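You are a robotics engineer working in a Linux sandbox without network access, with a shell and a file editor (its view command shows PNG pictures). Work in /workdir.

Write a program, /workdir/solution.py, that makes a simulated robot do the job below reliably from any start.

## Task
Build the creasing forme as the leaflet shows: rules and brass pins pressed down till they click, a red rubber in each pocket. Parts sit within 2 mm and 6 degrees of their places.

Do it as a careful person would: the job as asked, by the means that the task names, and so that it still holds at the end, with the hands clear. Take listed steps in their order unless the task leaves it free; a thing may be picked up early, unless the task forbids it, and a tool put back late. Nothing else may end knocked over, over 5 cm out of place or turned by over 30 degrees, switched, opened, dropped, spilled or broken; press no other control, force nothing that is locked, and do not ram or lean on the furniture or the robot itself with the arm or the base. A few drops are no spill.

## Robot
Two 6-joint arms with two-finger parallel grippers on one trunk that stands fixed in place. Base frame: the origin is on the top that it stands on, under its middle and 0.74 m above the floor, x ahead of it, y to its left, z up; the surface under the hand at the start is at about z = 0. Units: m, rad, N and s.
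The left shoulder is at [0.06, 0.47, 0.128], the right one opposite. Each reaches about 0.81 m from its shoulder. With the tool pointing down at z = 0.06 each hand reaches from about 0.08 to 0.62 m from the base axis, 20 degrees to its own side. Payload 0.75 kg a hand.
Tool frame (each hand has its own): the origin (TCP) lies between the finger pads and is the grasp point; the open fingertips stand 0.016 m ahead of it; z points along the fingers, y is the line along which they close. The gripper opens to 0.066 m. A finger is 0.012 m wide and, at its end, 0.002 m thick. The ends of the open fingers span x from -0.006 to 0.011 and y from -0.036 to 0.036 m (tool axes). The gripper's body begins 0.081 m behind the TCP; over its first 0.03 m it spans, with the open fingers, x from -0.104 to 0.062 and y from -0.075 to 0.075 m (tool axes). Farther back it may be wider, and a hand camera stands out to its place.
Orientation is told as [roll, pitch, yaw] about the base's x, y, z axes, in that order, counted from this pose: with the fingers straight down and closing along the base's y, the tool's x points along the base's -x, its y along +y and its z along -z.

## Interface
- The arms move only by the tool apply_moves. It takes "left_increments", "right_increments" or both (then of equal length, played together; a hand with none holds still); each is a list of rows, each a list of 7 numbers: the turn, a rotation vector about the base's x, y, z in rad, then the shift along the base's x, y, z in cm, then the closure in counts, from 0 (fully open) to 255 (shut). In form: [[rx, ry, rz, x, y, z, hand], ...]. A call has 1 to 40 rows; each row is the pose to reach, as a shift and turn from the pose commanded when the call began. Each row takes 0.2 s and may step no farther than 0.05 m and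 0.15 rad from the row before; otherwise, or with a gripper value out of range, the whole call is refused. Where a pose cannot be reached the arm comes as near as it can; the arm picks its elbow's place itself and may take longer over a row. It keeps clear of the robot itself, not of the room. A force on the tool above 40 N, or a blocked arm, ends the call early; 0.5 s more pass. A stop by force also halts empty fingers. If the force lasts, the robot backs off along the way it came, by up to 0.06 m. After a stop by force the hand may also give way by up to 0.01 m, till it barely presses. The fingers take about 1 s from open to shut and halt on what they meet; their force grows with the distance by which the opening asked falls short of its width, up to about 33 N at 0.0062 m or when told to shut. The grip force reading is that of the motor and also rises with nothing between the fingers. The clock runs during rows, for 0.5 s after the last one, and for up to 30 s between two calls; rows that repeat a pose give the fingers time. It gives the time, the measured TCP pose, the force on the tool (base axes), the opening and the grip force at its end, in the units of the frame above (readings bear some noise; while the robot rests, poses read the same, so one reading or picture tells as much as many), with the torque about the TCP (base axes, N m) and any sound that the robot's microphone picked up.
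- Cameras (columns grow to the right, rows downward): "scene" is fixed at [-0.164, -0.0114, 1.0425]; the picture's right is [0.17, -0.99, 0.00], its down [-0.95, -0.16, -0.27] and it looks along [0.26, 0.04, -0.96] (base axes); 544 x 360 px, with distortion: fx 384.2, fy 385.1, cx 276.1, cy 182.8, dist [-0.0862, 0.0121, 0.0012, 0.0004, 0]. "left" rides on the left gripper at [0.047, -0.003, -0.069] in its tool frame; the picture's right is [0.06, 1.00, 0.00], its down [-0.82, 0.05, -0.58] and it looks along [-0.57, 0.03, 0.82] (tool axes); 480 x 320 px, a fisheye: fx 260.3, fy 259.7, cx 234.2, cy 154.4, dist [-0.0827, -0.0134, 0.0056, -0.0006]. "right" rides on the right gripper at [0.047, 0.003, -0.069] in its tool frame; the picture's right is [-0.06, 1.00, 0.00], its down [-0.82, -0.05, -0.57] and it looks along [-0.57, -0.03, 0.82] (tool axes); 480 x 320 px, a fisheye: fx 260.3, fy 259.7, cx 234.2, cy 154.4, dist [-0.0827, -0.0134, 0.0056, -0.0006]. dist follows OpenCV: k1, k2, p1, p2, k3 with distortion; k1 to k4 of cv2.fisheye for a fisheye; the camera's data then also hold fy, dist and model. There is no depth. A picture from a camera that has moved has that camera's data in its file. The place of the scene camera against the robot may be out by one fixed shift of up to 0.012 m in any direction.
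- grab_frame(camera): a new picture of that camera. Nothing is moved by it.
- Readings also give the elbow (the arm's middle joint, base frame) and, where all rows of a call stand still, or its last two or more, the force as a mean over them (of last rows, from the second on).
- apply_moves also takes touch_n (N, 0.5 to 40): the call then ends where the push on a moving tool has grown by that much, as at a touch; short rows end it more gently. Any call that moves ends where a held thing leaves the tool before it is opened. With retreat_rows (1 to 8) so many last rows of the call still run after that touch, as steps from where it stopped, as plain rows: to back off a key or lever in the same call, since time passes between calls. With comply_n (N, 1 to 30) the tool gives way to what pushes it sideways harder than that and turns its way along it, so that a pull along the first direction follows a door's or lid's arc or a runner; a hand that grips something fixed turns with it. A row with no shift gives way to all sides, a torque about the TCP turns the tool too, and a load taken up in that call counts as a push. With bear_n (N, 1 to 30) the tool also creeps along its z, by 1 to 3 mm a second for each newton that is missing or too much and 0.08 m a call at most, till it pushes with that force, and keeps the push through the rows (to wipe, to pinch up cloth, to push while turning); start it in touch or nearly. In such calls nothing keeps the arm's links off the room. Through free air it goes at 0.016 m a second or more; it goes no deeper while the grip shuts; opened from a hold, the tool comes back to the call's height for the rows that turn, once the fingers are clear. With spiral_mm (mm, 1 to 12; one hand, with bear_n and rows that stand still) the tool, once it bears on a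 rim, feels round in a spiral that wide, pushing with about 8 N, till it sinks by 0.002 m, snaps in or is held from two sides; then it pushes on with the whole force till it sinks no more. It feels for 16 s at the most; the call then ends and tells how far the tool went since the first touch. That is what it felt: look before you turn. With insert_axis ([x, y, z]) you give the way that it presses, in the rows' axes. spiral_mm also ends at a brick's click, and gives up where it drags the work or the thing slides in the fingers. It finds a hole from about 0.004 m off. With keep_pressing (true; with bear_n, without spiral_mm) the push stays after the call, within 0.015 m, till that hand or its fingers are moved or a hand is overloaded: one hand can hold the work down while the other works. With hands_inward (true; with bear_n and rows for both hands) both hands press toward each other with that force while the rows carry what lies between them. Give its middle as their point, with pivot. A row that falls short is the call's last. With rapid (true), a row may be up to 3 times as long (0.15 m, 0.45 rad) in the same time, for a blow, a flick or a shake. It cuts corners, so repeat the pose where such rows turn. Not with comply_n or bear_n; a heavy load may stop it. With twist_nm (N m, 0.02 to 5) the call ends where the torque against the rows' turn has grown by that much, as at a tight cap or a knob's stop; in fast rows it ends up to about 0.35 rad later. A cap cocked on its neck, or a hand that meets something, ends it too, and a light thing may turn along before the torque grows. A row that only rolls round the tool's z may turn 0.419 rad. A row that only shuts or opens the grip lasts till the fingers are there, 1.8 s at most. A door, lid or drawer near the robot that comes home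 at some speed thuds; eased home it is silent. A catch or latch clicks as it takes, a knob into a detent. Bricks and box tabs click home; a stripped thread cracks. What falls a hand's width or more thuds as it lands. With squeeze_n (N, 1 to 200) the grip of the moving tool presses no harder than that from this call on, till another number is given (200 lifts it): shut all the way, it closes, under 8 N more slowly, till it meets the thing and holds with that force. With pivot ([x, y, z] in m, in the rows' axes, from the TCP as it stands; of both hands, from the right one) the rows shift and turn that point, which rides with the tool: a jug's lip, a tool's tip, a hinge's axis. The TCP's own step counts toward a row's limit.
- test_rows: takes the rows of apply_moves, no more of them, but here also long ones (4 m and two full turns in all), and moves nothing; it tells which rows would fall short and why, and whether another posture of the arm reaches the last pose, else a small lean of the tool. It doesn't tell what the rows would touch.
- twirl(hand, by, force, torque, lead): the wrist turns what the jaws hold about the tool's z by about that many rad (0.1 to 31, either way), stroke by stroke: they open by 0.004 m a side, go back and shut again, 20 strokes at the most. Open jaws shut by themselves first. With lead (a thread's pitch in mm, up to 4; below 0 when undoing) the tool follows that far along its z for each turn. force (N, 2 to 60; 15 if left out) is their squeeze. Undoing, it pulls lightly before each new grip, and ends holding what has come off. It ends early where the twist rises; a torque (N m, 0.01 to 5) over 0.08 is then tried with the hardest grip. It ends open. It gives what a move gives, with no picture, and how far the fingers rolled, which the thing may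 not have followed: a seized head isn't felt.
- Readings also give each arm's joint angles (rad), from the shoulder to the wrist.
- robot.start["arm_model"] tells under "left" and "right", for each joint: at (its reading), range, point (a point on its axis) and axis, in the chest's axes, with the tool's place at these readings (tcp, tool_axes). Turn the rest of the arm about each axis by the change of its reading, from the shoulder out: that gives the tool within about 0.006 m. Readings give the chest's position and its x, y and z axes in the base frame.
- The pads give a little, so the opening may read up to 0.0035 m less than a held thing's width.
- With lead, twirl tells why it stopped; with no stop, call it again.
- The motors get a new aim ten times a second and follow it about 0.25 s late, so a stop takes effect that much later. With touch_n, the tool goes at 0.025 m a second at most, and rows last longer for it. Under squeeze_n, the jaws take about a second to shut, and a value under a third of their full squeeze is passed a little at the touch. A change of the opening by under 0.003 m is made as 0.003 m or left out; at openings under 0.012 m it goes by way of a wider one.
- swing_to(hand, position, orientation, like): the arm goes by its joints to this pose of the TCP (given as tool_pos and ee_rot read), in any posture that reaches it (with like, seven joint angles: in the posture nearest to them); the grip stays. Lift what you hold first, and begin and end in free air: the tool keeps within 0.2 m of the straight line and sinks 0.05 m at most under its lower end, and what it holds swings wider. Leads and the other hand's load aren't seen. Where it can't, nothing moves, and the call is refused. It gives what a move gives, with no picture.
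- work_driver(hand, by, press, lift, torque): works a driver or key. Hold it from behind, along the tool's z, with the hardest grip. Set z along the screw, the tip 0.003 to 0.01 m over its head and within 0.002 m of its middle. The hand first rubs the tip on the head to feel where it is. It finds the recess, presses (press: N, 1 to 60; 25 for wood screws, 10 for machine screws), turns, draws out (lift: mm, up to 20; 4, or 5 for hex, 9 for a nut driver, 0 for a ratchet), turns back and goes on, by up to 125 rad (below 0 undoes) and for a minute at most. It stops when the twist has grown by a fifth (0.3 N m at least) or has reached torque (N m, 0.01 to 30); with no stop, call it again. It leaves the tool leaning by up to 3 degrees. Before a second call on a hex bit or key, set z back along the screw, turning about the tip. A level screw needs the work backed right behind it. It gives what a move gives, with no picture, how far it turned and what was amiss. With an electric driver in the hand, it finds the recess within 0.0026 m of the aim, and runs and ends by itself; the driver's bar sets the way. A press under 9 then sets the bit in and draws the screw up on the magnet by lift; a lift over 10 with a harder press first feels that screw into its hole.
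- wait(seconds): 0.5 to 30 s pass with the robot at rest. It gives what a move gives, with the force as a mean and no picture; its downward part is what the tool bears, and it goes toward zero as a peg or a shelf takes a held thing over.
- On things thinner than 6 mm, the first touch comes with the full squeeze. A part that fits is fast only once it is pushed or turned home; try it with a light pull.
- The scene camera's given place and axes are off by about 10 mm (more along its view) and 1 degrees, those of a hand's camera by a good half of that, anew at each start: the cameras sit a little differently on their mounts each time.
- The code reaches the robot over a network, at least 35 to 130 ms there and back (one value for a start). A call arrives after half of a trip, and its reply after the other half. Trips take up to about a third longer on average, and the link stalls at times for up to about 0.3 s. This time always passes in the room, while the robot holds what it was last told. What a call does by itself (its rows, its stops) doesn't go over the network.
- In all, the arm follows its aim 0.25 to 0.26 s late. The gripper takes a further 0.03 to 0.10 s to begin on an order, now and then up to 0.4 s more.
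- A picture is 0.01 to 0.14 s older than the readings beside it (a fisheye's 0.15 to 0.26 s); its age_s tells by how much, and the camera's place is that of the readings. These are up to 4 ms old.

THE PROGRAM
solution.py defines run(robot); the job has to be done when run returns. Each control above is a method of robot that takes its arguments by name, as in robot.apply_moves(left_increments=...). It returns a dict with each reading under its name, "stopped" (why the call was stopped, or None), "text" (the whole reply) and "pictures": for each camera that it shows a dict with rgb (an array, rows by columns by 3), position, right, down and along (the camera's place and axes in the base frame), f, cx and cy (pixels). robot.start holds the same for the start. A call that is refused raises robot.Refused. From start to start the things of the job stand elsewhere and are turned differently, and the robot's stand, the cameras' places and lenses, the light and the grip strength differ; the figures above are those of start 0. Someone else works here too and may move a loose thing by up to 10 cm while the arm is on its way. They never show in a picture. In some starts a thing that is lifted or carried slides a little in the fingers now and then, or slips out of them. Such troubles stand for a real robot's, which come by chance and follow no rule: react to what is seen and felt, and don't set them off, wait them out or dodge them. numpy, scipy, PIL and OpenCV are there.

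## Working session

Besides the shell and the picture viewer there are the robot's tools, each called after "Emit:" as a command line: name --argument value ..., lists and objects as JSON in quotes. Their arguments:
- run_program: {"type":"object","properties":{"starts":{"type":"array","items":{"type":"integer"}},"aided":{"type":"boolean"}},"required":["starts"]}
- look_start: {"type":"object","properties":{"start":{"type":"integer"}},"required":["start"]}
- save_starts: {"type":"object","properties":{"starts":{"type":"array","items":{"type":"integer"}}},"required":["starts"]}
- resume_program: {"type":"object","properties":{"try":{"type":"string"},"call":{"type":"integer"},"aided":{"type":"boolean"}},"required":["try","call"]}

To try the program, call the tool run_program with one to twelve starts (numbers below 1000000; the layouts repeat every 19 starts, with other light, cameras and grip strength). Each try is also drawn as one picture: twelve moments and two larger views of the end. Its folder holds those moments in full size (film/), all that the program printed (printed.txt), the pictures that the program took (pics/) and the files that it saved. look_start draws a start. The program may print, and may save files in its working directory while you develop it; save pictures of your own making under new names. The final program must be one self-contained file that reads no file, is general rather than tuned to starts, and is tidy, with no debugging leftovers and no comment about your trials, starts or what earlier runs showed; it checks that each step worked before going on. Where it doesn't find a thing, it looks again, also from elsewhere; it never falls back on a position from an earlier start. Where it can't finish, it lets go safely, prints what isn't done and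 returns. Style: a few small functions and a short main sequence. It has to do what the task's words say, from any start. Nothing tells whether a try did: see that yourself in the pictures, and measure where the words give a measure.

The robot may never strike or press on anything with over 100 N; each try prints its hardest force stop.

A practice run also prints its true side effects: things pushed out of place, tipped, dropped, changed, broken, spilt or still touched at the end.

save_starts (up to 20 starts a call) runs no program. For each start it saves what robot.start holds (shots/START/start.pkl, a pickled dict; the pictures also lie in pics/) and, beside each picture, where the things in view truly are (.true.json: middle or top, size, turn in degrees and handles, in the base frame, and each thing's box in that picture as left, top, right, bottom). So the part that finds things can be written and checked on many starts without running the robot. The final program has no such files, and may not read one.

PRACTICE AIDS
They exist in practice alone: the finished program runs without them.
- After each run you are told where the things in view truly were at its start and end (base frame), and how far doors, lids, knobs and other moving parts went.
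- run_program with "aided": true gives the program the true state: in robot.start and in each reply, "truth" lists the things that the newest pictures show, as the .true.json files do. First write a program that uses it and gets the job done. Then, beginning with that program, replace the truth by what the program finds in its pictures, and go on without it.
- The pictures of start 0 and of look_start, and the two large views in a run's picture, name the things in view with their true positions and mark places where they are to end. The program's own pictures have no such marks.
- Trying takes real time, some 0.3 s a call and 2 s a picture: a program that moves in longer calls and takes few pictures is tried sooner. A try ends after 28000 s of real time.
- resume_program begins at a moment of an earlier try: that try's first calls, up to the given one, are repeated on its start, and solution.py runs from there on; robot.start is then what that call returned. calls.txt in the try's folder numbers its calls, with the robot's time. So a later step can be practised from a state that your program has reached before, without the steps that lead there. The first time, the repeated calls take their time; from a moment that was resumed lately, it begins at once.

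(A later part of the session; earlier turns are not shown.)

```bash
cd /workdir && cat src/30_arm.py src/40_find.py
```

```text
# ---------------------------------------------------------------- an arm

JOINTS = [0, 1, 3, 4, 5, 6]
STIFFNESS = np.array([43, 265, 227, 10, 37, 10])
SLACK = np.array([0.3, 2.5, 0.5, 0.3, 0.3, 0.3]) / 1000
FULL_OPENING = 66 * MM
STRETCHED = 0.55


def detour(points, centre, room):
    """Bends a line of points so that it keeps this much room round an upright obstacle, as far as its ends allow."""
    out = (points - centre) * [1, 1, 0]
    distance, along = np.linalg.norm(out, axis=1), np.linalg.norm(points - points[0], axis=1)
    wanted = np.minimum(room, np.minimum(distance[0] + along, distance[-1] + along[::-1]))
    return points + unit(out) * np.maximum(wanted - distance, 0)[:, None]


class Arm:
    """Moves one arm and sees with its camera. Poses are true ones: the readings, corrected by what the camera saw."""

    def __init__(self, robot, side):
        model, chest = robot.start['arm_model'][side], np.array(robot.start['chest position'])
        self.robot, self.side, self.other, self.parked = robot, side, None, False
        self.grip, self.load, self.held, self.heard, self.failed_at = 0, None, None, '', []
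        self.home, self.range = np.array(model['at'])[JOINTS], np.array(model['range'])[JOINTS]
        self.axes, self.points = unit(np.array(model['axis'])[JOINTS]), np.array(model['point'])[JOINTS] + chest
        self.home_tool = from_axes(model['tool_axes'], model['tcp'] + chest)
        self.shoulder = self.points[1]
        self.offsets, self.way = np.zeros(6), np.zeros(6)
        self.read(robot.start)
        self.settle()
        self.camera = inv(self.forward(self.joints)) @ Picture(robot.start['pictures'][side]).pose

    def read(self, reply):
        self.reply = reply
        self.joints = np.array(reply[self.side + '_joint angles'])[JOINTS]
        self.opening = reply[self.side + '_opening']
        self.heard += str(reply.get('heard', ''))

    @property
    def clicked(self):
        return self.heard.rfind('snap') > self.heard.rfind('pop')

    def forward(self, joints, jacobian=False):
        T, axes, points = np.eye(4), [], []
        turns = Rotation.from_rotvec(self.axes * (joints - self.home)[:, None]).as_matrix()
        for axis, point, turn in zip(self.axes, self.points, turns):
            axes.append(T[:3, :3] @ axis)
            points.append(apply(T, point))
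            T[:3, 3] += T[:3, :3] @ (point - turn @ point)
            T[:3, :3] = T[:3, :3] @ turn
        T = T @ self.home_tool
        return (T, np.hstack([axes, np.cross(axes, T[:3, 3] - points)]).T) if jacobian else T

    @property
    def tool(self):
        return self.forward(self.joints + self.offsets)

    def heading(self, point):
        """The yaw at which the hand's camera looks away from the shoulder."""
        return np.arctan2(*(point[:2] - self.shoulder[:2])[::-1])

    def solve(self, target, seed=None):
        """The joint readings that truly put the tool at the target, elbow up; None if there are none."""
        if seed is None:
            bearing = self.heading(target[:3, 3])
            roll = (yaw_of(target @ DOWN) - bearing + np.pi) % (2 * np.pi) - np.pi
            waist = self.home[0] + self.axes[0, 2] * (bearing - self.heading(self.points[4]))
            seed = np.array([waist, 0.3, 1.6, 0, 1.2, np.sign(self.axes[5, 2]) * roll])
        joints = seed + self.offsets
        for _ in range(20):
            T, J = self.forward(joints, True)
            error = gap(T, target)
            if abs(error).max() < 1e-5:
                joints = joints - self.offsets
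                return joints if (abs(joints - self.range.mean(1)) < np.diff(self.range)[:, 0] / 2 - 0.04).all() else None
            step = np.linalg.solve(J.T @ J + 1e-6 * np.eye(6), J.T @ error)
            joints = joints + step / max(1, abs(step).max() / 0.4)
        return None

    def crowding(self, T):
        """By how much the hand, at this tool pose, is too near its arm's base or the camera pole."""
        low, high, middle, front = apply(T, np.array([[0, 0, -55], [0, 0, -200], [0, 0, -90], [-100, 0, -95]]) * MM)[:, :2]
        base = min(np.linalg.norm(point - self.shoulder[:2]) for point in (low, high))
        behind_pole = 0.09 - middle[0] if middle[1] * self.shoulder[1] < 0 else 0
        return max(0, 0.175 - base, 0.11 - np.linalg.norm(middle), 0.05 - np.linalg.norm(front), behind_pole)

    def command(self, joints, wrench=np.zeros(6)):
        """The aim that brings the soft joints to these angles against sag and friction, and exerts a wrench there."""
        T, J = self.forward(joints + self.offsets, True)
        reach = np.linalg.norm((T[:3, 3] - self.shoulder)[:2])
        sag = np.array([0, 3 - 60 * reach, -7, 0, 0, 0]) / 1000
        play = np.array([2, 8 + 25 * reach, 5.8, 2.2, 2.7, 3.5]) / 1000
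        return joints + sag + self.way * play + J.T @ wrench / STIFFNESS

    def settle(self):
        """In free air: takes the place that the arm has reached as the one it was sent to."""
        self.want, self.turned, self.aim = self.joints, self.joints, self.command(self.joints)

    def play(self, path, wrenches=None, rest=2, **options):
        """Leads the joints through a list of angles and lets them come to rest."""
        aims = [self.aim]
        for joints, wrench in zip(path, wrenches or np.zeros((len(path), 6))):
            before = self.way[1]
            self.turned = np.where(self.way * (joints - self.turned) > 0, joints, self.turned)
            self.way = np.where(abs(joints - self.turned) > SLACK, np.sign(joints - self.turned), self.way)
            if self.way[1] != before:
                aims.append(self.command(self.want, wrench))
            self.want = joints
            aims.append(self.command(joints, wrench))
        poses = [self.forward(self.aim)]
        for a, b in zip(aims, aims[1:]):
            step = gap(self.forward(a), self.forward(b))
            count = 1 + int(max(np.linalg.norm(step[:3]) / 0.145, np.linalg.norm(step[3:]) / 0.048))
            poses += [self.forward(q) for q in np.linspace(a, b, count + 1)[1:]]
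        poses, self.aim = poses + poses[-1:] * rest, aims[-1]
        for first in range(0, len(poses) - 1, 40):
            rows = [[*(gap(poses[first], T) * [1, 1, 1, 100, 100, 100]).tolist(), self.grip] for T in poses[first + 1:first + 41]]
            self.read(self.robot.apply_moves(**{self.side + '_increments': rows}, **options))
            if brief(self): say('    *', self.reply['clock'], brief(self))
            if self.reply['stopped'] or 'out of reach' in self.reply['text']:
                self.way = np.zeros(6)
                self.settle()
                raise Trouble(self.reply['stopped'] or 'the arm fell short')

    def follow(self, targets, forces=None, point=None, steady=False, **options):
        """Leads the tool through poses, pushing with these forces at a point. The shoulder, which sticks the most, is not
        turned back for a small step, or if steady, not turned at all: the tool leans a little about the point instead."""
        path, wrenches = [self.want], []
        for target, force in zip(targets, np.zeros((len(targets), 3)) if forces is None else forces):
            joints, lever = self.solve(target, path[-1]), np.zeros(3) if point is None else point - target[:3, 3]
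            if joints is None:
                raise Trouble('a pose is out of reach')
            back = path[-1][1] - joints[1]
            if steady or 0 < back * self.way[1] < 0.012:
                J = self.forward(joints + self.offsets, True)[1]
                lean = np.linalg.solve(J, np.r_[J[:3, 1], np.cross(lever, J[:3, 1])])
                joints = joints + lean * back / lean[1]
            path.append(joints)
            wrenches.append(np.r_[np.cross(lever, force), force])
        self.play(path[1:], wrenches, **options)

    def go(self, target, step=35 * MM, **options):
        """Goes on a straight line to a pose in free air."""
        start = self.forward(self.want + self.offsets)
        way = gap(start, target)
        count = 1 + int(max(np.linalg.norm(way[:3]) / 0.13, np.linalg.norm(way[3:]) / step))
        self.follow([moved(start, way * (k + 1) / count) for k in range(count)], **options)
        self.settle()

    def travel(self, target, parking=False):
        """Goes to a pose above the work, whichever way round the wrist has to turn, once the other arm is away."""
        goal, self.parked = self.solve(target), parking
        if goal is None:
            raise Trouble('a pose is out of reach')
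        if not parking:
            self.other.park()
        start = self.forward(self.want + self.offsets)[:3, 3]
        count = 1 + int(max(np.linalg.norm(target[:3, 3] - start) / (42 * MM), np.linalg.norm(gap(self.tool, target)[:3]) / 0.13,
                            abs(goal - self.want)[5] / 0.2))
        path, points = [], detour(detour(np.linspace(start, target[:3, 3], count + 1), self.shoulder, 0.21), np.zeros(3), 0.16)
        for joints, point in zip(np.linspace(self.want, goal, count + 1)[1:], points[1:]):
            T = self.forward(joints + self.offsets)
            T[:3, 3] = point
            straight = self.solve(T, joints)
            path.append(joints if straight is None else straight)
        self.play(path)
        self.settle()

    def rise(self, height):
        """Goes straight up, at first slowly, from where the tool is."""
        start = self.tool
        self.settle()
        self.follow([at(z=z) @ start for z in (2 * MM, 6 * MM, 11 * MM, 17 * MM, height)], rest=0)
        self.settle()

    def park(self):
        if not self.parked:
            point = self.shoulder + [0.25, 0, 0.11]
            self.travel(at(*point) @ DOWN, parking=True)

    def open_to(self, width):
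        """Sets the opening for the moves to come."""
        self.grip = int(round(255 * (1 - width / FULL_OPENING)))

    def look(self, masked=True):
        reply = self.robot.grab_frame(camera=self.side)
        self.heard += str(reply.get('heard', ''))
        pic = Picture(reply['pictures'][self.side])
        rows, columns = np.indices(pic.free.shape)
        pic.free[np.hypot(columns - pic.centre[0], rows - pic.centre[1]) > 0.88 * pic.focal[0]] = 0
        for side in (1, -1) * masked:
            pic.hide(pic.pixels(apply(inv(self.camera), finger_outline(self.opening, side))), 3)
        pic.pose = self.tool @ self.camera
        return pic


# ---------------------------------------------------------------- finding things

CELL = 3 * MM
GRID = np.stack(np.meshgrid(np.arange(-0.15, 0.75, CELL), np.arange(-0.6, 0.6, CELL), 0), -1)[:, :, 0]
WIDE, NEAR = (16, 12, 8, 5, 3, 2), (8, 5, 3, 2)


def colours(pic):
    r, g, b = np.moveaxis(cv2.GaussianBlur(pic.rgb, (0, 0), 0.7).astype(np.float32) + 4, -1, 0)
    wood = (r > 1.06 * g) & (r < 1.6 * g) & (r > 1.25 * b) & (r > 70) & (b > 0.3 * r)
    green = (g > 1.06 * r) & (g > 1.04 * b)
    red = (r > 1.7 * g) & (r > 1.7 * b) & (r > 50)
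    return [(mask & (pic.free > 0)).astype(np.float32) for mask in (wood, green, red)]


def spot_boards(pic, size, avoid=()):
    """Rough poses, best first, of wooden rectangles of this size on the green top."""
    pixels = pic.pixels(apply(inv(pic.pose) @ at(z=BOARD_TOP), GRID))
    wood, green = (pic.sample(mask, pixels) for mask in colours(pic)[:2])
    half = int(np.hypot(*size) / 2 / CELL) + 8
    u, v = np.meshgrid(*[np.arange(-half, half + 1) * CELL] * 2)
    yaws, scores = np.arange(0, 90 if size[0] == size[1] else 180, 3) * DEG, []
    for a in yaws:
        out = np.maximum(abs(u * np.cos(a) + v * np.sin(a)) - size[0] / 2, abs(v * np.cos(a) - u * np.sin(a)) - size[1] / 2)
        body, rim, ring = (m / m.sum() for m in (out < 0, (out < 0) & (out > -15 * MM), (out > 3 * MM) & (out < 20 * MM)))
        scores.append(cv2.filter2D(wood, -1, (body + rim) / 2 - ring, borderType=cv2.BORDER_CONSTANT)
                      - cv2.filter2D(green, -1, (body + rim) / 2, borderType=cv2.BORDER_CONSTANT))
    scores, found = np.array(scores), []
    for board in avoid:
        inside = abs(apply(inv(board.place_for(None)), GRID)[..., :2]) < board.size / 2 + 40 * MM
        scores[:, inside.all(-1)] = -1
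    while len(found) < 3 and scores.max() > 0.25:
        a, i, j = np.unravel_index(scores.argmax(), scores.shape)
        found.append(at(*GRID[i, j, :2], BOARD_TOP, yaws[a]))
        scores[:, np.linalg.norm(GRID - GRID[i, j], axis=-1) < 0.12] = -1
    return found


def spot_rubbers(pic):
    """Rough poses of red things of a rubber's size that stand on the green top."""
    _, green, red = colours(pic)
    count, labels, stats, centres = cv2.connectedComponentsWithStats(np.uint8(red))
    found = []
    for k in range(1, count):
        point = pic.ground(centres[k], RUBBER.size[2] / 2)
        area = stats[k, cv2.CC_STAT_AREA] * (np.linalg.norm(point - pic.pose[:3, 3]) / pic.focal[0]) ** 2
        ring = circle(at(*point[:2]), 35 * MM)[:, 0]
        if 200 < area / MM ** 2 < 1300 and pic.sample(green, pic.pixels(apply(inv(pic.pose), ring))).mean() > 0.3:
            found.append(at(*point[:2], RUBBER.size[2]))
    return found


def filled(pic, T, seat):
    """How much of a seat's part shows, by its colour, where its top belongs; None if that is out of view."""
    length, width, _ = seat.kind.size
    probes = np.array([[[x, y, 0] for y in (-1 * MM, 0, 1 * MM, -width - 5 * MM, width + 5 * MM)] for x in np.linspace(-0.4, 0.4, 9) * length])
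    pixels = pic.pixels(apply(T @ seat.top, probes))
    r, g, b = (pic.sample(channel, pixels) + 4 for channel in np.moveaxis(np.float32(pic.rgb), -1, 0))
    tint = (r - b) / (r + b)
    if seat.kind is RUBBER:
        match = r[:, 1] > 1.6 * g[:, 1]
    elif seat.kind is PIN:
        match = (tint[:, :3].max(1) > tint[:, 3:].min(1) + 0.12) & (r[:, 1] > 0.3 * r[:, 3:].max(1))
    else:
        match = (tint[:, :3].min(1) < 0.6 * tint[:, 3:].max(1)) & (r[:, :3].min(1) > 0.3 * r[:, 3:].min(1))
    in_view = pic.sample(pic.free, pixels[:, 1]) > 0
    return match[in_view].mean() if in_view.sum() > 2 else None


def agreement(pic, T, board):
    """How well the picture bears out which seats of a board are full."""
    shown = [(filled(pic, T, seat), seat.full) for seat in board.seats]
    return np.mean([0.5] + [share if full else 1 - share for share, full in shown if share is not None])


def most_hits(fits):
    return max(fits, key=lambda fit: fit.hits.sum())


def nearby(T, step):
    return [at(x * step, y * step) @ T for x, y in ((0, 0), (1, 1), (1, -1), (-1, 1), (-1, -1))]


def viewpoint(arm, point, distance, turn=0.0, slant=22 * DEG):
    """A reachable tool pose from which the camera sees the point at this slant to the fingers' direction."""
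    back = at(*distance * np.array([np.sin(slant), 0, -np.cos(slant)]) - arm.camera[:3, 3])
    views = {lean: at(*point, arm.heading(point)) @ pose((0, -lean * DEG, 0)) @ at(yaw=turn) @ DOWN @ back for lean in range(-45, 41, 5)}
    for lean in sorted(views, key=lambda lean: abs(lean + 10) + 5 * arm.crowding(views[lean]) / MM):
        joints = arm.solve(views[lean])
        if joints is not None and joints[2] > STRETCHED:
            return views[lean]
    raise Trouble('no view of a thing is within reach')


def nearest_arm(arms, T):
    return min(arms, key=lambda arm: np.linalg.norm(arm.shoulder - T[:3, 3]))


def look_around(arms):
    """Pictures of the top: the scene camera's, then the hands' from several places."""
    for arm in arms:
        arm.park()
    yield Picture(arms[0].robot.grab_frame(camera='scene')['pictures']['scene'])
    for spots in (((75, 0.28), (35, 0.3)), ((60, 0.5), (25, 0.52), (-5, 0.45), (0, 0.22))):
        for arm in arms:
            arm.open_to(FULL_OPENING)
            for bearing, reach in spots:
                turned = at(*arm.shoulder[:2], 0, -np.sign(arm.shoulder[1]) * bearing * DEG)
                arm.travel(viewpoint(arm, apply(turned, [reach, 0, 0]), 0.32))
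                yield arm.look()


def search(arms, name, spot, confirm):
    """Looks around until a closer look confirms something spotted."""
    for pic in look_around(arms):
        for rough in spot(pic):
            try:
                return confirm(nearest_arm(arms, rough), rough)
            except Trouble as trouble:
                say('   not', name, trouble)
    raise Trouble(f'the {name} was not found')


def levelled(T):
    return at(*T[:2, 3], BOARD_TOP, yaw_of(T))


def identify(pic, boards, rough):
    """The board that fits the picture best near a rough place, and its fit."""
    size = boards[0].size
    spots = [T for T in spot_boards(pic, size) if np.linalg.norm(gap(T, rough)[3:]) < 0.15]
    turns = np.arange(0, 360, 90 if size[0] == size[1] else 180) * DEG
    guesses = [inv(pic.pose) @ T @ at(yaw=turn) for spot in spots[:1] + [rough] for T in nearby(spot, 9 * MM) for turn in turns]
    fits = [(board, board.fit(pic, guess, doubt_of(5, 30), WIDE)) for board in boards for guess in guesses]
    return max(fits, key=lambda pair: pair[1].hits.sum() * agreement(pic, pair[1].pose, pair[0]))


def survey(arm, boards, rough, least=0.45):
    """Looks at a place from above; gives which of the boards lies there, having found its pose."""
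    arm.open_to(FULL_OPENING)
    arm.travel(viewpoint(arm, rough[:3, 3], 0.27, slant=26 * DEG))
    pic = arm.look()
    board, fit = identify(pic, boards, rough)
    if fit.share < least:
        rough = levelled(pic.pose @ fit.pose)
        pic.pose = rough @ inv(fit.pose)
        board, fit = identify(pic, boards, rough)
    say('survey', board.name, fit.hits.sum(), '%.2f %.2f' % (fit.share, agreement(pic, fit.pose, board)), show(gap(at(), arm.tool @ arm.camera @ fit.pose)))
    if fit.share < least or agreement(pic, fit.pose, board) < 0.6:
        raise Trouble(f'the {board.name} is not where it seemed to be')
    board.pose[arm] = arm.tool @ arm.camera @ fit.pose
    return board


def survey_rubber(arm, rough):
    arm.open_to(40 * MM)
    arm.travel(viewpoint(arm, rough[:3, 3], 0.21))
    pic, rubber = arm.look(), LooseRubber()
    for spot in sorted(spot_rubbers(pic), key=lambda T: np.linalg.norm(gap(T, rough)[3:])):
        fit = most_hits(rubber.fit(pic, inv(pic.pose) @ spot @ at(yaw=yaw), doubt_of(3, 6), NEAR) for yaw in np.arange(0, 180, 20) * DEG)
        say('rubber', fit.hits.sum(), round(fit.share, 2), show(gap(at(), pic.pose @ fit.pose)))
        if fit.share > 0.55:
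            rubber.pose[arm] = pic.pose @ fit.pose
            return rubber
    raise Trouble('no rubber is where one seemed to be')


def sight(arm, board, wide=False):
    """Brings the arm's idea of a board's pose up to date from one picture."""
    pic, guess = arm.look(), board.place_for(arm)
    free = pic.free.copy()
    if arm.load:
        pic.hide(cv2.convexHull(np.float32(pic.pixels(apply(inv(arm.camera) @ arm.held, arm.load.corners)))), 2)
    fit = board.fit(pic, inv(pic.pose) @ guess, doubt_of(1, 3), NEAR)
    if wide and fit.share < 0.8:
        other = most_hits(board.fit(pic, inv(pic.pose) @ T, doubt_of(2, 15), WIDE) for T in nearby(guess, 8 * MM))
        fit = other if other.hits.sum() > 1.15 * fit.hits.sum() else fit
    note(what='sight', pic=pic.pose, fit=fit, board=board.name, camera=arm.camera, full=[s.full for s in board.seats], held=arm.held, load=arm.load and arm.load.name)
    say('      sight', board.name, fit.hits.sum(), '%.2f' % fit.share, show(gap(arm.tool, guess @ inv(fit.pose) @ inv(arm.camera))))
    if fit.share < 0.45 and not board.fixed and (wide or fit.seen > 60):
        raise Trouble(f'the {board.name} was not seen')
    board.pose[arm], pic.free, pic.share = pic.pose @ fit.pose if fit.share > 0.45 else guess, free, fit.share
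    return pic


def find_camera(arm):
    """Finds the camera's place on the gripper from how it sees the fingers."""
    pic, model = arm.look(masked=False), finger_model(arm.opening)
    guesses = [at(x * MM, y * MM, z * MM) @ inv(arm.camera) for x, y in product(range(-10, 11, 5), repeat=2) for z in (-7, 0, 7)]
    fit = most_hits(fit_pose(pic, pic.light, T, model, doubt_of(0.6, 8), WIDE) for T in guesses)
    say('fingers', fit.hits.sum(), fit.share, show(gap(arm.camera, inv(fit.pose))))
    if fit.share < 0.78:
        raise Trouble('the fingers were not seen')
    arm.camera = inv(fit.pose)


def find_offsets(arm, forme, views):
    """Finds the joints' offsets with which all views, each joint angles and a pose seen, show one level forme."""
    def misses(v):
        errors = [gap(arm.forward(q + v[:6]), at(v[6], v[7], BOARD_TOP, v[8]) @ inv(T) @ inv(arm.camera)) for q, T in views]
        return np.r_[(errors / doubt_of(0.2, 1)).ravel(), v[:6] / (3 * DEG)]

    start = forme.pose[arm]
    best = least_squares(misses, np.r_[arm.offsets, start[:2, 3], yaw_of(start)], loss='soft_l1').x
    say('offsets', np.degrees(best[:6]), best[6:8] * 1000, np.degrees(best[8]), abs(misses(best)[:-6].reshape(-1, 6)).max(0))
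    arm.offsets, forme.pose[arm] = best[:6], at(best[6], best[7], BOARD_TOP, best[8])


def calibrate(arm, forme, rough):
    """Gets to know an arm and its camera from several views of the forme."""
    survey(arm, [forme], rough, 0.8)
    views = [(arm.joints, inv(arm.tool @ arm.camera) @ forme.pose[arm])]
    arm.open_to(40 * MM)
    for count, (turn, distance, shift) in enumerate(((0, 0.18, 0.03), (-50, 0.2, 0.06), (50, 0.2, 0.06), (0, 0.2, 0.12))):
        find_offsets(arm, forme, views)
        middle = forme.pose[arm][:3, 3]
        arm.go(viewpoint(arm, middle + shift * unit(arm.shoulder - middle) * [1, 1, 0], distance, turn * DEG, 10 * DEG))
        if not count:
            find_camera(arm)
            find_offsets(arm, forme, views)
        if sight(arm, forme, wide=True).share > 0.8:
            views.append((arm.joints, inv(arm.tool @ arm.camera) @ forme.pose[arm]))
    if len(views) < 4:
        raise Trouble('the forme was not seen well')
    find_offsets(arm, forme, views)
```

```bash
cd /workdir && cat src/50_work.py src/60_main.py; cat dev/mk.sh dev/harness.py
```

```text
# ---------------------------------------------------------------- choosing arm and grip

HOVER = 45 * MM
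Move = namedtuple('Move', 'cost arm grip source seat turn target target_turn')


def tips_at(depth, lean, yaw=0.0):
    """The tool's pose in a part's frame, its lowest fingertip corner that far below the part's top."""
    return at(z=5.5 * MM * abs(np.sin(lean)) - depth, yaw=yaw) @ pose((0, -lean, 0)) @ DOWN @ at(z=-FINGERTIP)


def strain(arm, forme, T):
    """How awkward it is to work at a tool pose: near the end of the reach, near the robot or the leaflet, or tried in vain."""
    joints = arm.solve(at(z=HOVER) @ T)
    if joints is None or joints[2] < STRETCHED or arm.solve(T, joints) is None:
        return np.inf
    hand = apply(inv(forme.place_for(arm)) @ T, HAND)
    leaflet = max(0, (hand[:, 1] - 0.5 * hand[:, 2] - 0.13 - np.maximum(abs(hand[:, 0]) - 0.2, 0)).max())
    failures = sum((abs(gap(T, other)) < doubt_of(7, 15)).all() for other in arm.failed_at)
    return (8 * max(0, 1.05 - joints[2]) + (joints[5] / 2.4) ** 6 + 2 * joints[3] ** 2
            + leaflet / (10 * MM) + arm.crowding(T) / (4 * MM) + 3 * failures)


def best_turn(arm, forme, board, seat, grip):
    """The cost and the turn of the easiest way round to hold a part in its seat."""
    top = board.place_for(arm) @ seat.top
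    turns = arm.heading(top[:3, 3]) - yaw_of(top) + np.array([0, -40, 40, -80, 80]) * DEG if seat.kind is PIN else (0, np.pi)
    return min((strain(arm, forme, top @ at(yaw=turn) @ grip) + 0.01 * k, turn) for k, turn in enumerate(turns))


def best_move(arms, forme, source, seats, target):
    """The easiest way for one arm to bring a part from one of these seats to a seat of the forme."""
    best = Move(np.inf, *[None] * 7)
    for lean in (0, 10, -10, 20, -20, 28, -28, 35, -35):
        for arm, across in product(arms, (0, 90) if target.kind is RUBBER else (0,)):
            grip, extra = tips_at(target.kind.grip_depth, lean * DEG, across * DEG), abs(lean) / 10 + across / 60
            cost, target_turn = best_turn(arm, forme, forme, target, grip) if extra < best.cost else (np.inf, 0)
            for seat in seats if cost + extra < best.cost else ():
                more, turn = best_turn(arm, forme, source, seat, grip)
                if cost + extra + more < best.cost:
                    best = Move(cost + extra + more, arm, grip, source, seat, turn, target, target_turn)
    return best


def plan(arms, forme, source, kind):
    """The moves for the hardest empty seat: one, or two by way of another empty seat."""
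    seats = [seat for seat in source.seats if seat.kind is kind and seat.full]
    direct = {target: best_move(arms, forme, source, seats, target) for target in forme.empty(kind)}
    target = max(direct, key=lambda target: direct[target].cost)
    routes = [[direct[target]]]
    if direct[target].cost > 6:
        routes += [[first, best_move(arms, forme, forme, [stop], target)] for stop, first in direct.items() if stop is not target]
    route = min(routes, key=lambda route: sum(move.cost + 1 for move in route))
    if any(move.arm is None for move in route):
        raise Trouble(f'a {kind.name} cannot be brought to its place')
    return route


# ---------------------------------------------------------------- handling a part

def width_in(grip, kind):
    return abs(grip[:3, 1]) @ kind.size


def approach(arm, board, where, heights):
    """Steps down to a tool pose given in the board's frame, correcting by sight, till it is there."""
    for count, height in enumerate(heights + heights[-1:] * 2, 1):
        arm.go(board.pose[arm] @ at(z=height * MM) @ where)
        sight(arm, board)
        miss = gap(at(z=height * MM) @ where, inv(board.pose[arm]) @ arm.tool)
        if count >= len(heights) and np.linalg.norm(miss[3:] * [1, 1, 0.7]) < 1.4 * MM:
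            break
    return miss


def holds(arm):
    width = width_in(inv(arm.held), arm.load)
    return max(width - 5 * MM, 0.6 * MM) < arm.opening < width + 1.5 * MM


def pick(arm, board, seat, turn, grip):
    top, kind = seat.top @ at(yaw=turn), seat.kind
    arm.open_to(width_in(grip, kind) + (7 if board.fixed else 14) * MM)
    arm.travel(board.place_for(arm) @ at(z=HOVER) @ top @ grip)
    sight(arm, board, wide=True)
    miss = approach(arm, board, top @ grip, (20, 7, 0))
    off = gap(inv(grip), inv(arm.tool) @ board.pose[arm] @ top)
    arm.open_to(0)
    arm.play([], squeeze_n=20 if kind is RUBBER else 200)
    arm.load, arm.held = kind, moved(inv(grip), off * [0, 1, 0, 1, 0, 1])
    say('  pick', kind.name, show(miss), 'opening', arm.opening)
    if not holds(arm):
        raise Trouble(f'the {kind.name} was not gripped')
    seat.full = False
    arm.rise(HOVER + 10 * MM)


def check_hold(arm, pic, tamped):
    """Finds from a picture how the part has slid in the fingers: up or down, or if it was just tamped, sideways."""
    kind, guess = arm.load, inv(arm.camera) @ arm.held
    if not holds(arm):
        raise Trouble(f'the {kind.name} is no longer held')
    spread = np.maximum((1 - abs(arm.held[1, :3])) * ((2, 2, 0) if tamped else (1, 1, 3) if kind in RULES else (0, 0, 3)), 0.02)
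    if kind in RULES:
        half = kind.size[0] / 2
        ends = np.vstack([edge([s * half, -0.8 * MM, 0], [s * half, 0.8 * MM, 0], [s, 0, 0], 0.2 * MM, 0) for s in (1, -1)])
        fit = fit_pose(pic, pic.warmth, guess, ends, doubt_of(0.01, spread), (10, 4, 2), guess)
    else:
        fit = fit_outline(pic, kind, guess, doubt_of((0.01, 8 if kind is PIN else 0.01, 0.01), spread), (10, 5, 3, 2), at(z=-5 * MM))
    note(what='hold', fit=fit, camera=arm.camera, held=arm.held, load=kind.name)
    say('  hold', fit.hits.sum(), show(gap(at(), inv(guess) @ fit.pose)), truth_near(arm))
    arm.held = arm.camera @ fit.pose


def foot_of(arm, mouth):
    """The pose of the held part's underside, seen from a seat's mouth."""
    return inv(mouth) @ arm.tool @ arm.held @ at(z=-arm.load.size[2])


def tool_for(arm, foot):
    return foot @ at(z=arm.load.size[2]) @ inv(arm.held)


def tamp(arm, forme, beside):
    """Presses the held part flat on the board, which levels it in the fingers and shows how deep it sits in them."""
    approach(arm, forme, tool_for(arm, beside), (9,))
    spot, force = forme.pose[arm] @ beside, 7 if arm.load is SHORT else 4.5
    targets = [tool_for(arm, spot @ at(z=height * MM)) for height in (5, 2, 0, -1, -2)]
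    arm.follow(targets, [[0, 0, -force * k / 4] for k in range(5)], spot[:3, 3])
    sight(arm, forme)
    foot = gap(at(), foot_of(arm, forme.pose[arm] @ beside))
    say('  tamp', show(foot), truth_near(arm))
    height, swing = arm.load.size[2], abs(arm.held[1, :3])
    arm.held = arm.held @ at(z=-height) @ pose(-foot[:3] * swing, (0, 0, -foot[5])) @ at(z=height)
    arm.rise(22 * MM)


# A part goes in corner first: the corner is swept against the seat's side and then its end, and the part is set upright.
#                                shift (mm)        share of tilt  push (N)
#                                along across up   roll  pitch    along across up
RULE_ENTRY = np.split(np.array([[-3.0, -1.5, 2.0, 1.00, 1.00, 0.0, 0.0, 0.0],
                                [-3.0, -1.5, 0.0, 1.00, 1.00, 0.0, 0.0, 0.0],
                                [-3.0, -1.3, -1.3, 1.00, 1.00, 0.0, 0.0, -0.4],
                                [-3.0, -0.6, -1.8, 1.00, 1.00, 0.0, 0.3, -0.8],
                                [-3.0, 0.2, -2.0, 1.00, 1.00, 0.0, 0.7, -1.0],
                                [-3.0, 0.8, -2.0, 1.00, 1.00, 0.0, 1.0, -1.0],
                                [-3.0, 1.0, -2.2, 0.75, 1.00, 0.0, 1.1, -1.0],
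                                [-3.0, 1.0, -2.4, 0.50, 1.00, 0.0, 1.1, -1.0],
                                [-3.0, 1.0, -2.7, 0.30, 1.00, 0.0, 1.0, -1.0],
                                [-3.0, 0.7, -3.0, 0.15, 1.00, 0.0, 0.7, -0.8],
                                [-3.0, 0.3, -3.3, 0.00, 1.00, 0.0, 0.3, -0.6],
                                [-1.5, 0.0, -3.5, 0.00, 1.00, 0.3, 0.0, -0.3],
                                [0.0, 0.0, -3.5, 0.00, 1.00, 0.8, 0.0, -0.3],
                                [1.2, 0.0, -3.5, 0.00, 1.00, 1.2, 0.0, -0.3],
                                [1.4, 0.0, -3.5, 0.00, 0.70, 1.3, 0.0, -0.3],
                                [1.4, 0.0, -3.7, 0.00, 0.45, 1.3, 0.0, -0.5],
                                [1.2, 0.0, -4.0, 0.00, 0.20, 1.2, 0.0, -0.8],
                                [0.5, 0.0, -5.0, 0.00, 0.00, 0.5, 0.0, -1.2]]), (6, 11, 14))
BLOCK_ENTRY = [np.array([[-2.0, -2.0, 2.0, 1.00, 1.00, 0.0, 0.0, 0.0],
                         [-2.0, -2.0, 0.0, 1.00, 1.00, 0.0, 0.0, 0.0],
                         [-1.8, -1.8, -1.4, 1.00, 1.00, 0.0, 0.0, -0.2],
                         [-1.2, -1.2, -2.2, 1.00, 1.00, 0.0, 0.0, -0.4],
                         [-0.3, -0.3, -2.6, 1.00, 1.00, 0.2, 0.2, -0.6],
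                         [0.7, 0.7, -2.8, 1.00, 1.00, 0.4, 0.4, -0.7],
                         [0.7, 0.7, -2.8, 0.75, 0.75, 0.4, 0.4, -0.8],
                         [0.7, 0.7, -2.8, 0.50, 0.50, 0.4, 0.4, -0.9],
                         [0.5, 0.5, -2.8, 0.25, 0.25, 0.3, 0.3, -1.1],
                         [0.2, 0.2, -3.0, 0.00, 0.00, 0.1, 0.1, -1.5]])]
TILT = {LONG: (12, 5), MEDIUM: (12, 7), SHORT: (12, 10), RUBBER: (14, 8), PIN: (15, 0)}


def tilted(arm, mouth, way, step):
    """The tool pose for a step of an entry. The columns of way point along, across and up, toward the leading corner."""
    corner = way @ (arm.load.size * [0.5, 0.5, 0])
    roll, pitch = np.cross([0, 0, 1], way.T[1::-1]) * (TILT[arm.load] * step[3:5] * DEG)[:, None]
    return tool_for(arm, mouth @ pose(pitch, corner + way @ step[:3] * MM) @ pose(roll) @ at(*-corner))


def ways_in(arm, frame):
    """The ways within reach to lead the held part into the mouth at this pose, those toward the shoulder first."""
    if arm.load is PIN:
        ways = [at(yaw=arm.heading(frame[:3, 3]) - yaw_of(frame))[:3, :3] * [0, side, 1] for side in (1, -1)]
    else:
        inward = np.where((arm.shoulder - frame[:3, 3]) @ frame[:3, :2] > 0, 1, -1)
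        ways = [np.diag([*inward * signs, 1]) for signs in ((1, 1), (1, -1), (-1, 1), (-1, -1))]
    found = []
    for way in ways:
        T = tilted(arm, frame, way, RULE_ENTRY[0][0])
        joints = arm.solve(at(z=12 * MM) @ T, arm.want)
        if joints is not None and joints[2] > min(0.8, arm.want[2] - 0.1):
            found.append((arm.crowding(T) // (6 * MM), len(found), way))
    if not found:
        raise Trouble(f'the {arm.load.name} cannot be tilted at its seat')
    return [way for _, _, way in sorted(found)]


def enter(arm, forme, mouth, attempt):
    """Leads the held part into the mouth of its seat; at every other attempt, by another corner."""
    ways, stages = ways_in(arm, forme.pose[arm] @ mouth), RULE_ENTRY if arm.load in RULES else BLOCK_ENTRY
    way = ways[attempt % 2 * (attempt // 2 + 1) % len(ways)]
    corner = way @ (arm.load.size * [0.5, 0.5, 0])
    miss = approach(arm, forme, tilted(arm, mouth, way, stages[0][0]), (12, 6, 1.5))
    say('  enter', attempt, len(ways), np.diag(way)[:2], 'q2 %.2f' % arm.joints[2], 'miss', show(miss)[3:])
    for stage in stages:
        frame = forme.pose[arm] @ mouth
        targets = [tilted(arm, frame, way, step) for step in stage]
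        arm.follow(targets, stage[:, 5:] @ (frame[:3, :3] @ way).T, apply(frame, corner))
        sight(arm, forme)
        beyond = (apply(foot_of(arm, forme.pose[arm] @ mouth), corner) - corner) @ way
        say('    stage', beyond * 1000, truth_near(arm))
        if (beyond[:2] > 3.5 * MM).any():
            raise Trouble('the corner slid over the seat')


def push(arm, forme, mouth, home):
    """Pushes the held part down its seat in small steps, no harder than needed; tells whether it is well down."""
    kind, force, before = arm.load, 1.5, -np.inf
    depth = kind.size[2] - kind.proud
    while True:
        frame = forme.pose[arm] @ mouth
        sunk = -foot_of(arm, frame)[2, 3]
        down = sunk > 0.72 * depth
        force = 1.5 * force + 1 if sunk - before < 0.7 * MM else max(force, 5.5 * (down and kind is not RUBBER))
        limit = 4 if kind is RUBBER or sunk < 1.2 * MM else 18 if down else 12 if kind is PIN else 6
        say('      push %.1f' % force, show(gap(at(), foot_of(arm, frame))), arm.reply[arm.side + '_ft_force'], arm.heard, truth_near(arm))
        if arm.clicked or force > limit or down and not home:
            break
        target, before = tool_for(arm, frame @ at(z=-min(sunk + max(1.5 * MM, sunk / 2), depth + 0.5 * MM))), sunk
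        arm.want = arm.turned = arm.joints
        arm.follow([target], [[0, 0, -force]], frame[:3, 3])
        if sunk < 6 * MM and not down:
            sight(arm, forme)
    say('  pushed %.1f sunk %.1f' % (force, sunk * 1000), arm.heard, truth_near(arm))
    arm.follow([arm.tool], rest=0)
    return down or arm.clicked


def let_go(arm):
    arm.open_to(width_in(inv(arm.held), arm.load) + 7 * MM)
    arm.load = arm.held = None
    arm.play([])
    arm.rise(HOVER)


def place(arm, forme, seat, turn, home):
    """Puts the held part in a seat of the forme and, if it is to stay there, presses it down."""
    kind, mouth, arm.heard = seat.kind, seat.pose @ at(yaw=turn), ''
    aside = at(x=22 * MM) if kind is RUBBER else at(y=8 * MM * np.sign(mouth[:3, 3] @ mouth[:3, 1] + 1e-6))
    for attempt in range(10):
        try:
            above = mouth @ (aside if kind in RULES else at()) @ at(z=22 * MM)
            arm.travel(forme.pose[arm] @ tool_for(arm, above @ at(z=13 * MM)))
            check_hold(arm, sight(arm, forme, wide=True), False)
            if kind is not PIN:
                tamp(arm, forme, mouth @ aside)
                arm.go(forme.pose[arm] @ tool_for(arm, above))
                check_hold(arm, sight(arm, forme), True)
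            enter(arm, forme, mouth, attempt)
            if push(arm, forme, mouth, home):
                seat.full = True
                let_go(arm)
                say('  placed', attempt, arm.heard, truth_near(arm, (forme.pose[arm] @ mouth)[:3, 3]))
                return
        except Trouble as trouble:
            say('  failed', trouble)
            if not holds(arm):
                raise
        arm.rise(30 * MM)
    raise Trouble(f'the {kind.name} does not go in')


def press_home(arm, forme, seat):
    """Presses a part down with the shut fingertips, across it if it is a rule, harder and harder till it clicks."""
    options = [(lean / 10 + 2 * np.cos(turn * DEG) ** 2 * (seat.kind in RULES), seat.top @ tips_at(0, lean * DEG, turn * DEG) @ at(x=5 * MM * (lean > 0) * -1))
               for lean in (0, 12, 24, 35) for turn in range(0, 360, 30)]
    where = min(options, key=lambda option: option[0] + strain(arm, forme, forme.pose[arm] @ option[1]))[1]
    arm.open_to(3 * MM)
    arm.travel(forme.pose[arm] @ at(z=35 * MM) @ where)
    sight(arm, forme, wide=True)
    say('  home', show(approach(arm, forme, where, (12, 6))))
    target, top = forme.pose[arm] @ where, apply(forme.pose[arm], seat.top[:3, 3])
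    arm.follow([at(z=height * MM) @ target for height in (3, 1)], rest=0)
    for force in (8, 14, 20, 26):
        if not arm.clicked:
            arm.follow([at(z=0.5 * MM) @ target, target], [[0, 0, -force * share] for share in (0.7, 1)], top)
            say('  press', force, arm.heard, arm.reply[arm.side + '_ft_force'], truth_near(arm))
    arm.follow([target], rest=0)
    arm.rise(HOVER)


# ---------------------------------------------------------------- the job

def find_forme(arms, forme):
    def confirm(arm, rough):
        calibrate(arm, forme, rough)
        calibrate(arm.other, forme, rough)

    search(arms, forme.name, lambda pic: spot_boards(pic, forme.size), confirm)


def find_source(arms, forme, racks, kind):
    """The rack, or the loose rubber, that the next part of this kind comes from."""
    if kind is RUBBER:
        return search(arms, kind.name, spot_rubbers, survey_rubber)
    rack = next(rack for rack in racks if any(seat.kind is kind for seat in rack.seats))

    def confirm(arm, rough):
        if survey(arm, racks, rough) is not rack:
            raise Trouble('that is the other rack')

    if not rack.pose:
        search(arms, rack.name, lambda pic: spot_boards(pic, rack.size, [board for board in [forme] + racks if board.pose]), confirm)
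    return rack


def carry(forme, move, home):
    """Brings a part from one seat to another. After a mishap, the arm is left clear and what was tried is noted."""
    arm, kind = move.arm, move.seat.kind
    start = move.source.place_for(arm) @ move.seat.top @ at(yaw=move.turn) @ move.grip
    try:
        pick(arm, move.source, move.seat, move.turn, move.grip)
    except Trouble:
        arm.failed_at.append(start)
        if arm.load:
            if not move.seat.full:
                lost(arm, kind, move)
            let_go(arm)
        else:
            arm.rise(HOVER)
        if not move.source.fixed:
            move.source.pose.clear()
        raise
    try:
        place(arm, forme, move.target, move.target_turn, home)
    except Trouble:
        lost(arm, kind, move)
        let_go(arm)
        raise


def lost(arm, kind, move):
    z = arm.tool[:3, 3]
    arm.play([], rest=4)
    arm.look()
    say('LOST?', kind.name, arm.opening, z, arm.heard, truth_all(arm, kind))
    if kind is not RUBBER:
        move.target.kind.lost = getattr(kind, 'lost', 0) + 1


def fit_part(arms, forme, racks, kind):
    route = plan(arms, forme, find_source(arms, forme, racks, kind), kind)
    say(kind.name, [(m.arm.side, round(float(m.cost), 1), round(np.degrees(np.arccos(-m.grip[2, 2]))), m.target.pose[:2, 3] * 1000) for m in route], route[0].arm.reply.get('clock'))
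    for move in route:
        carry(forme, move, move is route[-1])
    for _ in range(3):
        if kind is not RUBBER and not move.arm.clicked:
            try:
                press_home(move.arm, forme, move.target)
            except Trouble as trouble:
                say('  press failed', trouble)
                move.arm.rise(HOVER)
            say('  CLICKED' if move.arm.clicked else '  NOT CLICKED')
            if not move.arm.clicked:
                move = best_move(arms, forme, forme, [move.target], move.target)
                carry(forme, move, True)


def run(robot):
    robot = spy(robot)
    if 'STATE' in globals():
        arms, forme, racks = restore(robot)[:3]
    else:
        arms = [Arm(robot, side) for side in ('left', 'right')]
        arms[0].other, arms[1].other = arms[::-1]
        forme, racks = make_boards()
        find_forme(arms, forme)
    for kind in RULES + [RUBBER, PIN]:
        mishaps = 0
        while len(forme.empty(kind)) > getattr(kind, 'lost', 0) and mishaps < 5:
            checkpoint(arms, [forme] + racks)
            try:
                fit_part(arms, forme, racks, kind)
            except Trouble as trouble:
                say('TROUBLE', trouble)
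                mishaps += 1
    for arm in arms:
        arm.park()
    say('END', [seat.kind.name for seat in forme.seats if not seat.full], final_truth(arms))
#!/bin/bash
cd /workdir; cat src/*.py dev/harness.py "$@" > solution.py; python3 -c "import ast;ast.parse(open('solution.py').read())"


import pickle as _pk, time as _tm
_OUT = open('out.txt', 'w')
def say(*a):
    with np.printoptions(precision=2, suppress=True, linewidth=220): print(*a, file=_OUT, flush=True)
def show(v): return np.r_[np.degrees(v[:3]), np.array(v[3:]) * 1000]
class Spy:
    def __init__(s, robot):
        s._r = robot; s.start = robot.start; s.Refused = robot.Refused; s.f = open('calls.pkl', 'wb'); s.n = 0
        _pk.dump(('start', {}, robot.start), s.f)
    def __getattr__(s, name):
        def call(**kw):
            r = getattr(s._r, name)(**kw); s.n += 1; _pk.dump((name, kw, r), s.f); s.f.flush(); return r
        return call
def note(**kw):
    kw = {k: (dict(v._asdict()) if hasattr(v, '_asdict') else v) for k, v in kw.items()}
    _pk.dump(('note', kw, None), SPY[0].f); SPY[0].f.flush()
SPY = []
def spy(robot):
    SPY.append(Spy(robot)); return SPY[0]

def checkpoint(arms, boards, **more):
    st = dict(n=SPY[0].n + BASE[0], arms=[{k: v for k, v in a.__dict__.items() if k not in ('robot', 'reply', 'other', 'load')} | dict(load=a.load and a.load.name) for a in arms],
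              boards=[dict(pose={a.side: T for a, T in b.pose.items()}, full=[s.full for s in b.seats]) for b in boards], more=more)
    note(what='checkpoint', state=st); say('checkpoint', st['n'])
BASE = [0]
def restore(robot):
    import base64
    st = _pk.loads(base64.b64decode(STATE)); BASE[0] = st['n']
    arms = []
    for d in st['arms']:
        a = Arm.__new__(Arm); a.failed_at = []; a.turned = d['want']; a.__dict__.update(d); a.robot = robot; a.reply = {}; arms.append(a)
        a.load = {k.name: k for k in RULES + [PIN, RUBBER]}.get(d['load'])
    arms[0].other, arms[1].other = arms[1], arms[0]
    forme, racks = make_boards()
    for b, d in zip([forme] + racks, st['boards']):
        b.pose = {a: d['pose'][a.side] for a in arms if a.side in d['pose']}
        for s, f in zip(b.seats, d['full']): s.full = f
    return arms, forme, racks, st['more']
def truth_near(arm, p=None):
    T = [t for t in arm.reply.get('truth', []) if 'holder' not in t['name']]
    if not T: return ''
    p = arm.tool[:3, 3] - [0, 0, .02] if p is None else p
    t = min(T, key=lambda t: np.linalg.norm(t['centre'] - p))
    if np.linalg.norm(t['centre'] - p) > .03: return '-'
    return '%s %s y%d t%d %s dz%.1f' % (t['name'][:6], t['centre'], t['yaw'], t['tilt'], t['foot_top_z'], 1000 * (arm.tool[2, 3] - t['centre'][2]))
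def brief(arm):
    return ' | '.join(l for l in arm.reply['text'].split('\n') if not l.startswith(('left_', 'right_', 'chest', 'left joints', 'right joints', 'truth', 'clock', 'stops so far', 'head pan')))
def truth_all(arm, kind):
    return [(t['centre'], t['yaw'], t['tilt'], t['foot_top_z']) for t in arm.reply.get('truth', []) if kind.name.split()[0] in t['name'] and 'holder' not in t['name']]
def final_truth(arms):
    T = arms[0].robot.grab_frame(camera='scene').get('truth', [])
    return ' '.join('%s:%d/%d' % (t['name'][:2], t['foot_top_z'][1] * 1000, t['tilt']) for t in T if 'holder' not in t['name'])
```

```bash
cd /workdir && cat dev/e16.py dev/o.sh dev/ent.py dev/lib.py dev/seq.py dev/state.py; ls; ls runs 2>/dev/null | tail -5
```

```text
def table(F, H):
    return [np.array(s, float) for s in (
 [(-3, -1.7, 0.5, 1, 1, 0, 0, 0)],
 [(-3, -1.7, -0.8, 1, 1, 0, 0, -F / 2)],
 [(-3, -1.0, -1.0, 1, 1, 0, H / 3, -F)],
 [(-3, -0.3, -1.1, 1, 1, 0, H * 2 / 3, -F)],
 [(-3, 0.3, -1.3, 1, 1, 0, H, -F)],
 [(-3, 0.5, -1.8, 1, 1, 0, H, -F)],
 [(-3, .5, -2.0, .8, 1, 0, H / 2, -F), (-3, .4, -2.3, .6, 1, 0, H / 2, -F)],
 [(-3, .3, -2.6, .4, 1, 0, H / 3, -F), (-3, .2, -2.9, .2, 1, 0, H / 4, -F / 2), (-3, 0, -3.2, 0, 1, 0, 0, -F / 3)],
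 [(-1.5, 0, -3.5, 0, 1, .3, 0, -.3), (0, 0, -3.5, 0, 1, .8, 0, -.3), (1.2, 0, -3.5, 0, 1, 1.2, 0, -.3)],
 [(1.4, 0, -3.5, 0, .7, 1.3, 0, -.3), (1.4, 0, -3.7, 0, .45, 1.3, 0, -.5), (1.2, 0, -4.0, 0, .2, 1.2, 0, -.8), (0.5, 0, -5.0, 0, 0, .5, 0, -1.2)])]
def trial(arm, forme, mouth, name, roll, F, H):
    kind = arm.load; TILT[kind] = (roll, TILT[kind][1])
    way = ways_in(arm, forme.pose[arm] @ mouth)[0]; corner = way @ (kind.size * [.5, .5, 0])
    rad = unit(((forme.pose[arm] @ mouth)[:3, 3] - arm.shoulder) * [1, 1, 0]) @ (forme.pose[arm] @ mouth)[:3, :2]
    miss = approach(arm, forme, tilted(arm, mouth, way, np.array([-3, -1.7, 2, 1, 1])), (12, 6, 1))
    out = []; q2 = arm.joints[2]
    where = lambda: (apply(foot_of(arm, forme.pose[arm] @ mouth), corner) - corner) @ way * 1000
    out.append('%.1f,%.1f,%.1f' % tuple(where()))
    for k, stage in enumerate(table(F, H)):
        frame = forme.pose[arm] @ mouth
        arm.follow([tilted(arm, frame, way, s) for s in stage], stage[:, 5:] @ (frame[:3, :3] @ way).T, apply(frame, corner), steady=k < 6)
        if k in (1, 5, 7, 9): sight(arm, forme)
        c = where(); t = truth_near(arm).split(' t')
        out.append(('%.1f,%.1f' % tuple(c[1:]) if k not in (5, 7, 8, 9) else '%.1f,%.1f,%.1f' % tuple(c)) + (' t' + t[1].split()[0] if k in (5, 7, 9) and len(t) > 1 else ''))
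        if c[1] > 3.5 or c[0] > 4: break
    ok = len(out) == 11 and c[2] < -2.5 and abs(c[0]) < 1.8
    say('T', 'OK' if ok else 'XX', kind.name[0], name, 'rad%.1f' % abs(rad[1]), 'q%.1f' % q2, 'l%d' % np.degrees(np.arccos(-arm.held[2, 2])), '|'.join(out))
VARIANTS = dict(a=(12, 1.0, 0.8), b=(12, 2.0, 1.4), c=(8, 1.2, 0.8))
def run(robot):
    robot = spy(robot)
    arms = [Arm(robot, side) for side in ('left', 'right')]
    arms[0].other, arms[1].other = arms[::-1]
    forme, racks = make_boards()
    find_forme(arms, forme)
    for kind in RULES:
        m = plan(arms, forme, find_source(arms, forme, racks, kind), kind)[0]; arm = m.arm
        pick(arm, m.source, m.seat, m.turn, m.grip)
        options = sorted([(*best_turn(arm, forme, forme, s, m.grip), i) for i, s in enumerate(forme.seats) if s.kind is kind and s is not m.target])
        for seat, turn in [(forme.seats[options[0][2]], options[0][1]), (m.target, m.target_turn)]:
            mouth = seat.pose @ at(yaw=turn)
            aside = at(y=8 * MM * np.sign(mouth[:3, 3] @ mouth[:3, 1] + 1e-6)); above = mouth @ aside @ at(z=22 * MM)
            for name, v in VARIANTS.items():
                try:
                    arm.travel(forme.pose[arm] @ tool_for(arm, above @ at(z=13 * MM)))
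                    check_hold(arm, sight(arm, forme, wide=True), False)
                    tamp(arm, forme, mouth @ aside)
                    arm.go(forme.pose[arm] @ tool_for(arm, above))
                    check_hold(arm, sight(arm, forme), True)
                    trial(arm, forme, mouth, name, *v)
                except Trouble as trouble:
                    say('T !!', kind.name[0], name, trouble)
                    if not holds(arm): return
                arm.rise(28 * MM)
        TILT[kind] = (12, TILT[kind][1])
        place(arm, forme, seat, turn, True)
#!/bin/bash
# o.sh RUN [cols]
for d in /workdir/runs/$1*; do echo "== $d"; grep -v '^      ' $d/out.txt | grep -v -e '^checkpoint' -e 'heard: snap$' | cut -c1-${2:-170}; done
import sys,glob,re,collections
rows=[]
for f in sorted(glob.glob(f'/workdir/runs/{sys.argv[1]}*/out.txt')):
    st=f.split('start')[1].split('/')[0]; cur=None; kind=None
    for l in open(f):
        m=re.match(r"(long rule|medium rule|short rule|rubber|brass pin) \[\('(\w+)', ([\d.]+), (\d+), array\(\[(.*?)\]\)\)(.*)\]",l)
        if m: kind=m[1]; plan=l; info=(m[2][0],m[4],re.sub(r'\s+','',m[5]),'relay' if m[6] else '')
        if l.startswith('  tamp'): tamp=l
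        if l.startswith('  enter'):
            cur=dict(st=st,kind=kind,info=info,att=int(l.split()[1]),l=l.strip(),stages=[],res='?'); rows.append(cur)
        if l.startswith('    stage'): cur['stages'].append(re.sub(r'\s+',' ',l.split(']')[0].split('[')[1]).strip()+' t'+(re.search(r' t(\d+) ',l) or [0,'?'])[1])
        if l.startswith('  failed') and cur and cur['res']=='?': cur['res']='slid%d'%len(cur['stages']) if 'slid' in l else 'other'
        if l.startswith('  pushed') and cur: cur['res']='nopush'
        if l.startswith('  placed') and cur: cur['res']='OK'
C=collections.defaultdict(collections.Counter)
for r in rows: C[r['kind'],'first' if r['att']==0 else 'even' if r['att']%2==0 else 'odd'][r['res']]+=1
for k in sorted(C): print(k,dict(C[k]))
if len(sys.argv)>2:
    for r in rows:
        if re.search(sys.argv[2],f"{r['kind']} a{r['att']} {r['res']} s{r['st']} "): print(r['st'],r['kind'][:3],*r['info'],r['res'],re.sub(r'\s+',' ',r['l'][6:]),'|',' | '.join(r['stages']))
import glob, pickle, sys
for f in sorted(glob.glob('/workdir/src/*.py')): exec(compile(open(f).read(), f, 'exec'))
from sheet import sheet
np.set_printoptions(precision=2, suppress=True, linewidth=200)
def show(v): return np.r_[np.degrees(v[:3]), np.array(v[3:]) * 1000]
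def load(run):
    out = []; f = open(glob.glob(f'/workdir/runs/{run}*/calls.pkl')[0], 'rb')
    while True:
        try: out.append(pickle.load(f))
        except Exception: return out
def draw(pic, T, model, ok=None, scale=2, im=None, mask=False):
    if im is None:
        im = pic.rgb[:, :, ::-1].copy()
        if mask: im[pic.free == 0] = im[pic.free == 0] // 2 + np.uint8([60, 0, 0])
        im = cv2.resize(im, None, fx=scale, fy=scale, interpolation=cv2.INTER_CUBIC)
    P = model[:, 0] if model.ndim == 3 else model
    for k, u in enumerate(pic.pixels(apply(T, P))):
        u = (u + .5) * scale - .5
        if abs(u).max() < 3000: cv2.circle(im, (int(u[0] * 16), int(u[1] * 16)), 14, (0, 255, 0) if ok is None or ok[k] else (0, 0, 255), -1, cv2.LINE_AA, 4)
    return im
"""seq.py RUN FROM TO [cols scale] -> v/a.png with the hand pictures taken in calls FROM..TO"""
import sys; sys.path.insert(0,'/workdir/dev')
from lib import *
L=[x for x in load(sys.argv[1]) if x[0]!='note']
ims=[];lab=[]
for i,(n,k,r) in enumerate(L):
    if n=='grab_frame' and int(sys.argv[2])<=i<=int(sys.argv[3]):
        ims.append(r['pictures'][k['camera']]['rgb'][:,:,::-1]); lab.append(i)
cols=int(sys.argv[4]) if len(sys.argv)>4 else 3; sc=float(sys.argv[5]) if len(sys.argv)>5 else 1
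sheet(ims,'/workdir/v/a.png',cols,sc,lab); print(lab)
"""state.py RUN N -> dev/st.py with the checkpoint at call N"""
import sys, base64; sys.path.insert(0,'/workdir/dev')
from lib import *
for n,k,r in load(sys.argv[1]):
    if n=='note' and k['what']=='checkpoint' and k['state']['n']==int(sys.argv[2]):
        open('/workdir/dev/st.py','w').write('STATE = %r\n'%base64.b64encode(pickle.dumps(k['state']))); print('ok')
dev
pics
runs
shots
solution.py
src
src_v1
src_v2
start0
v
027_start11
027_start14
027_start5
027_start6
027_start7
```

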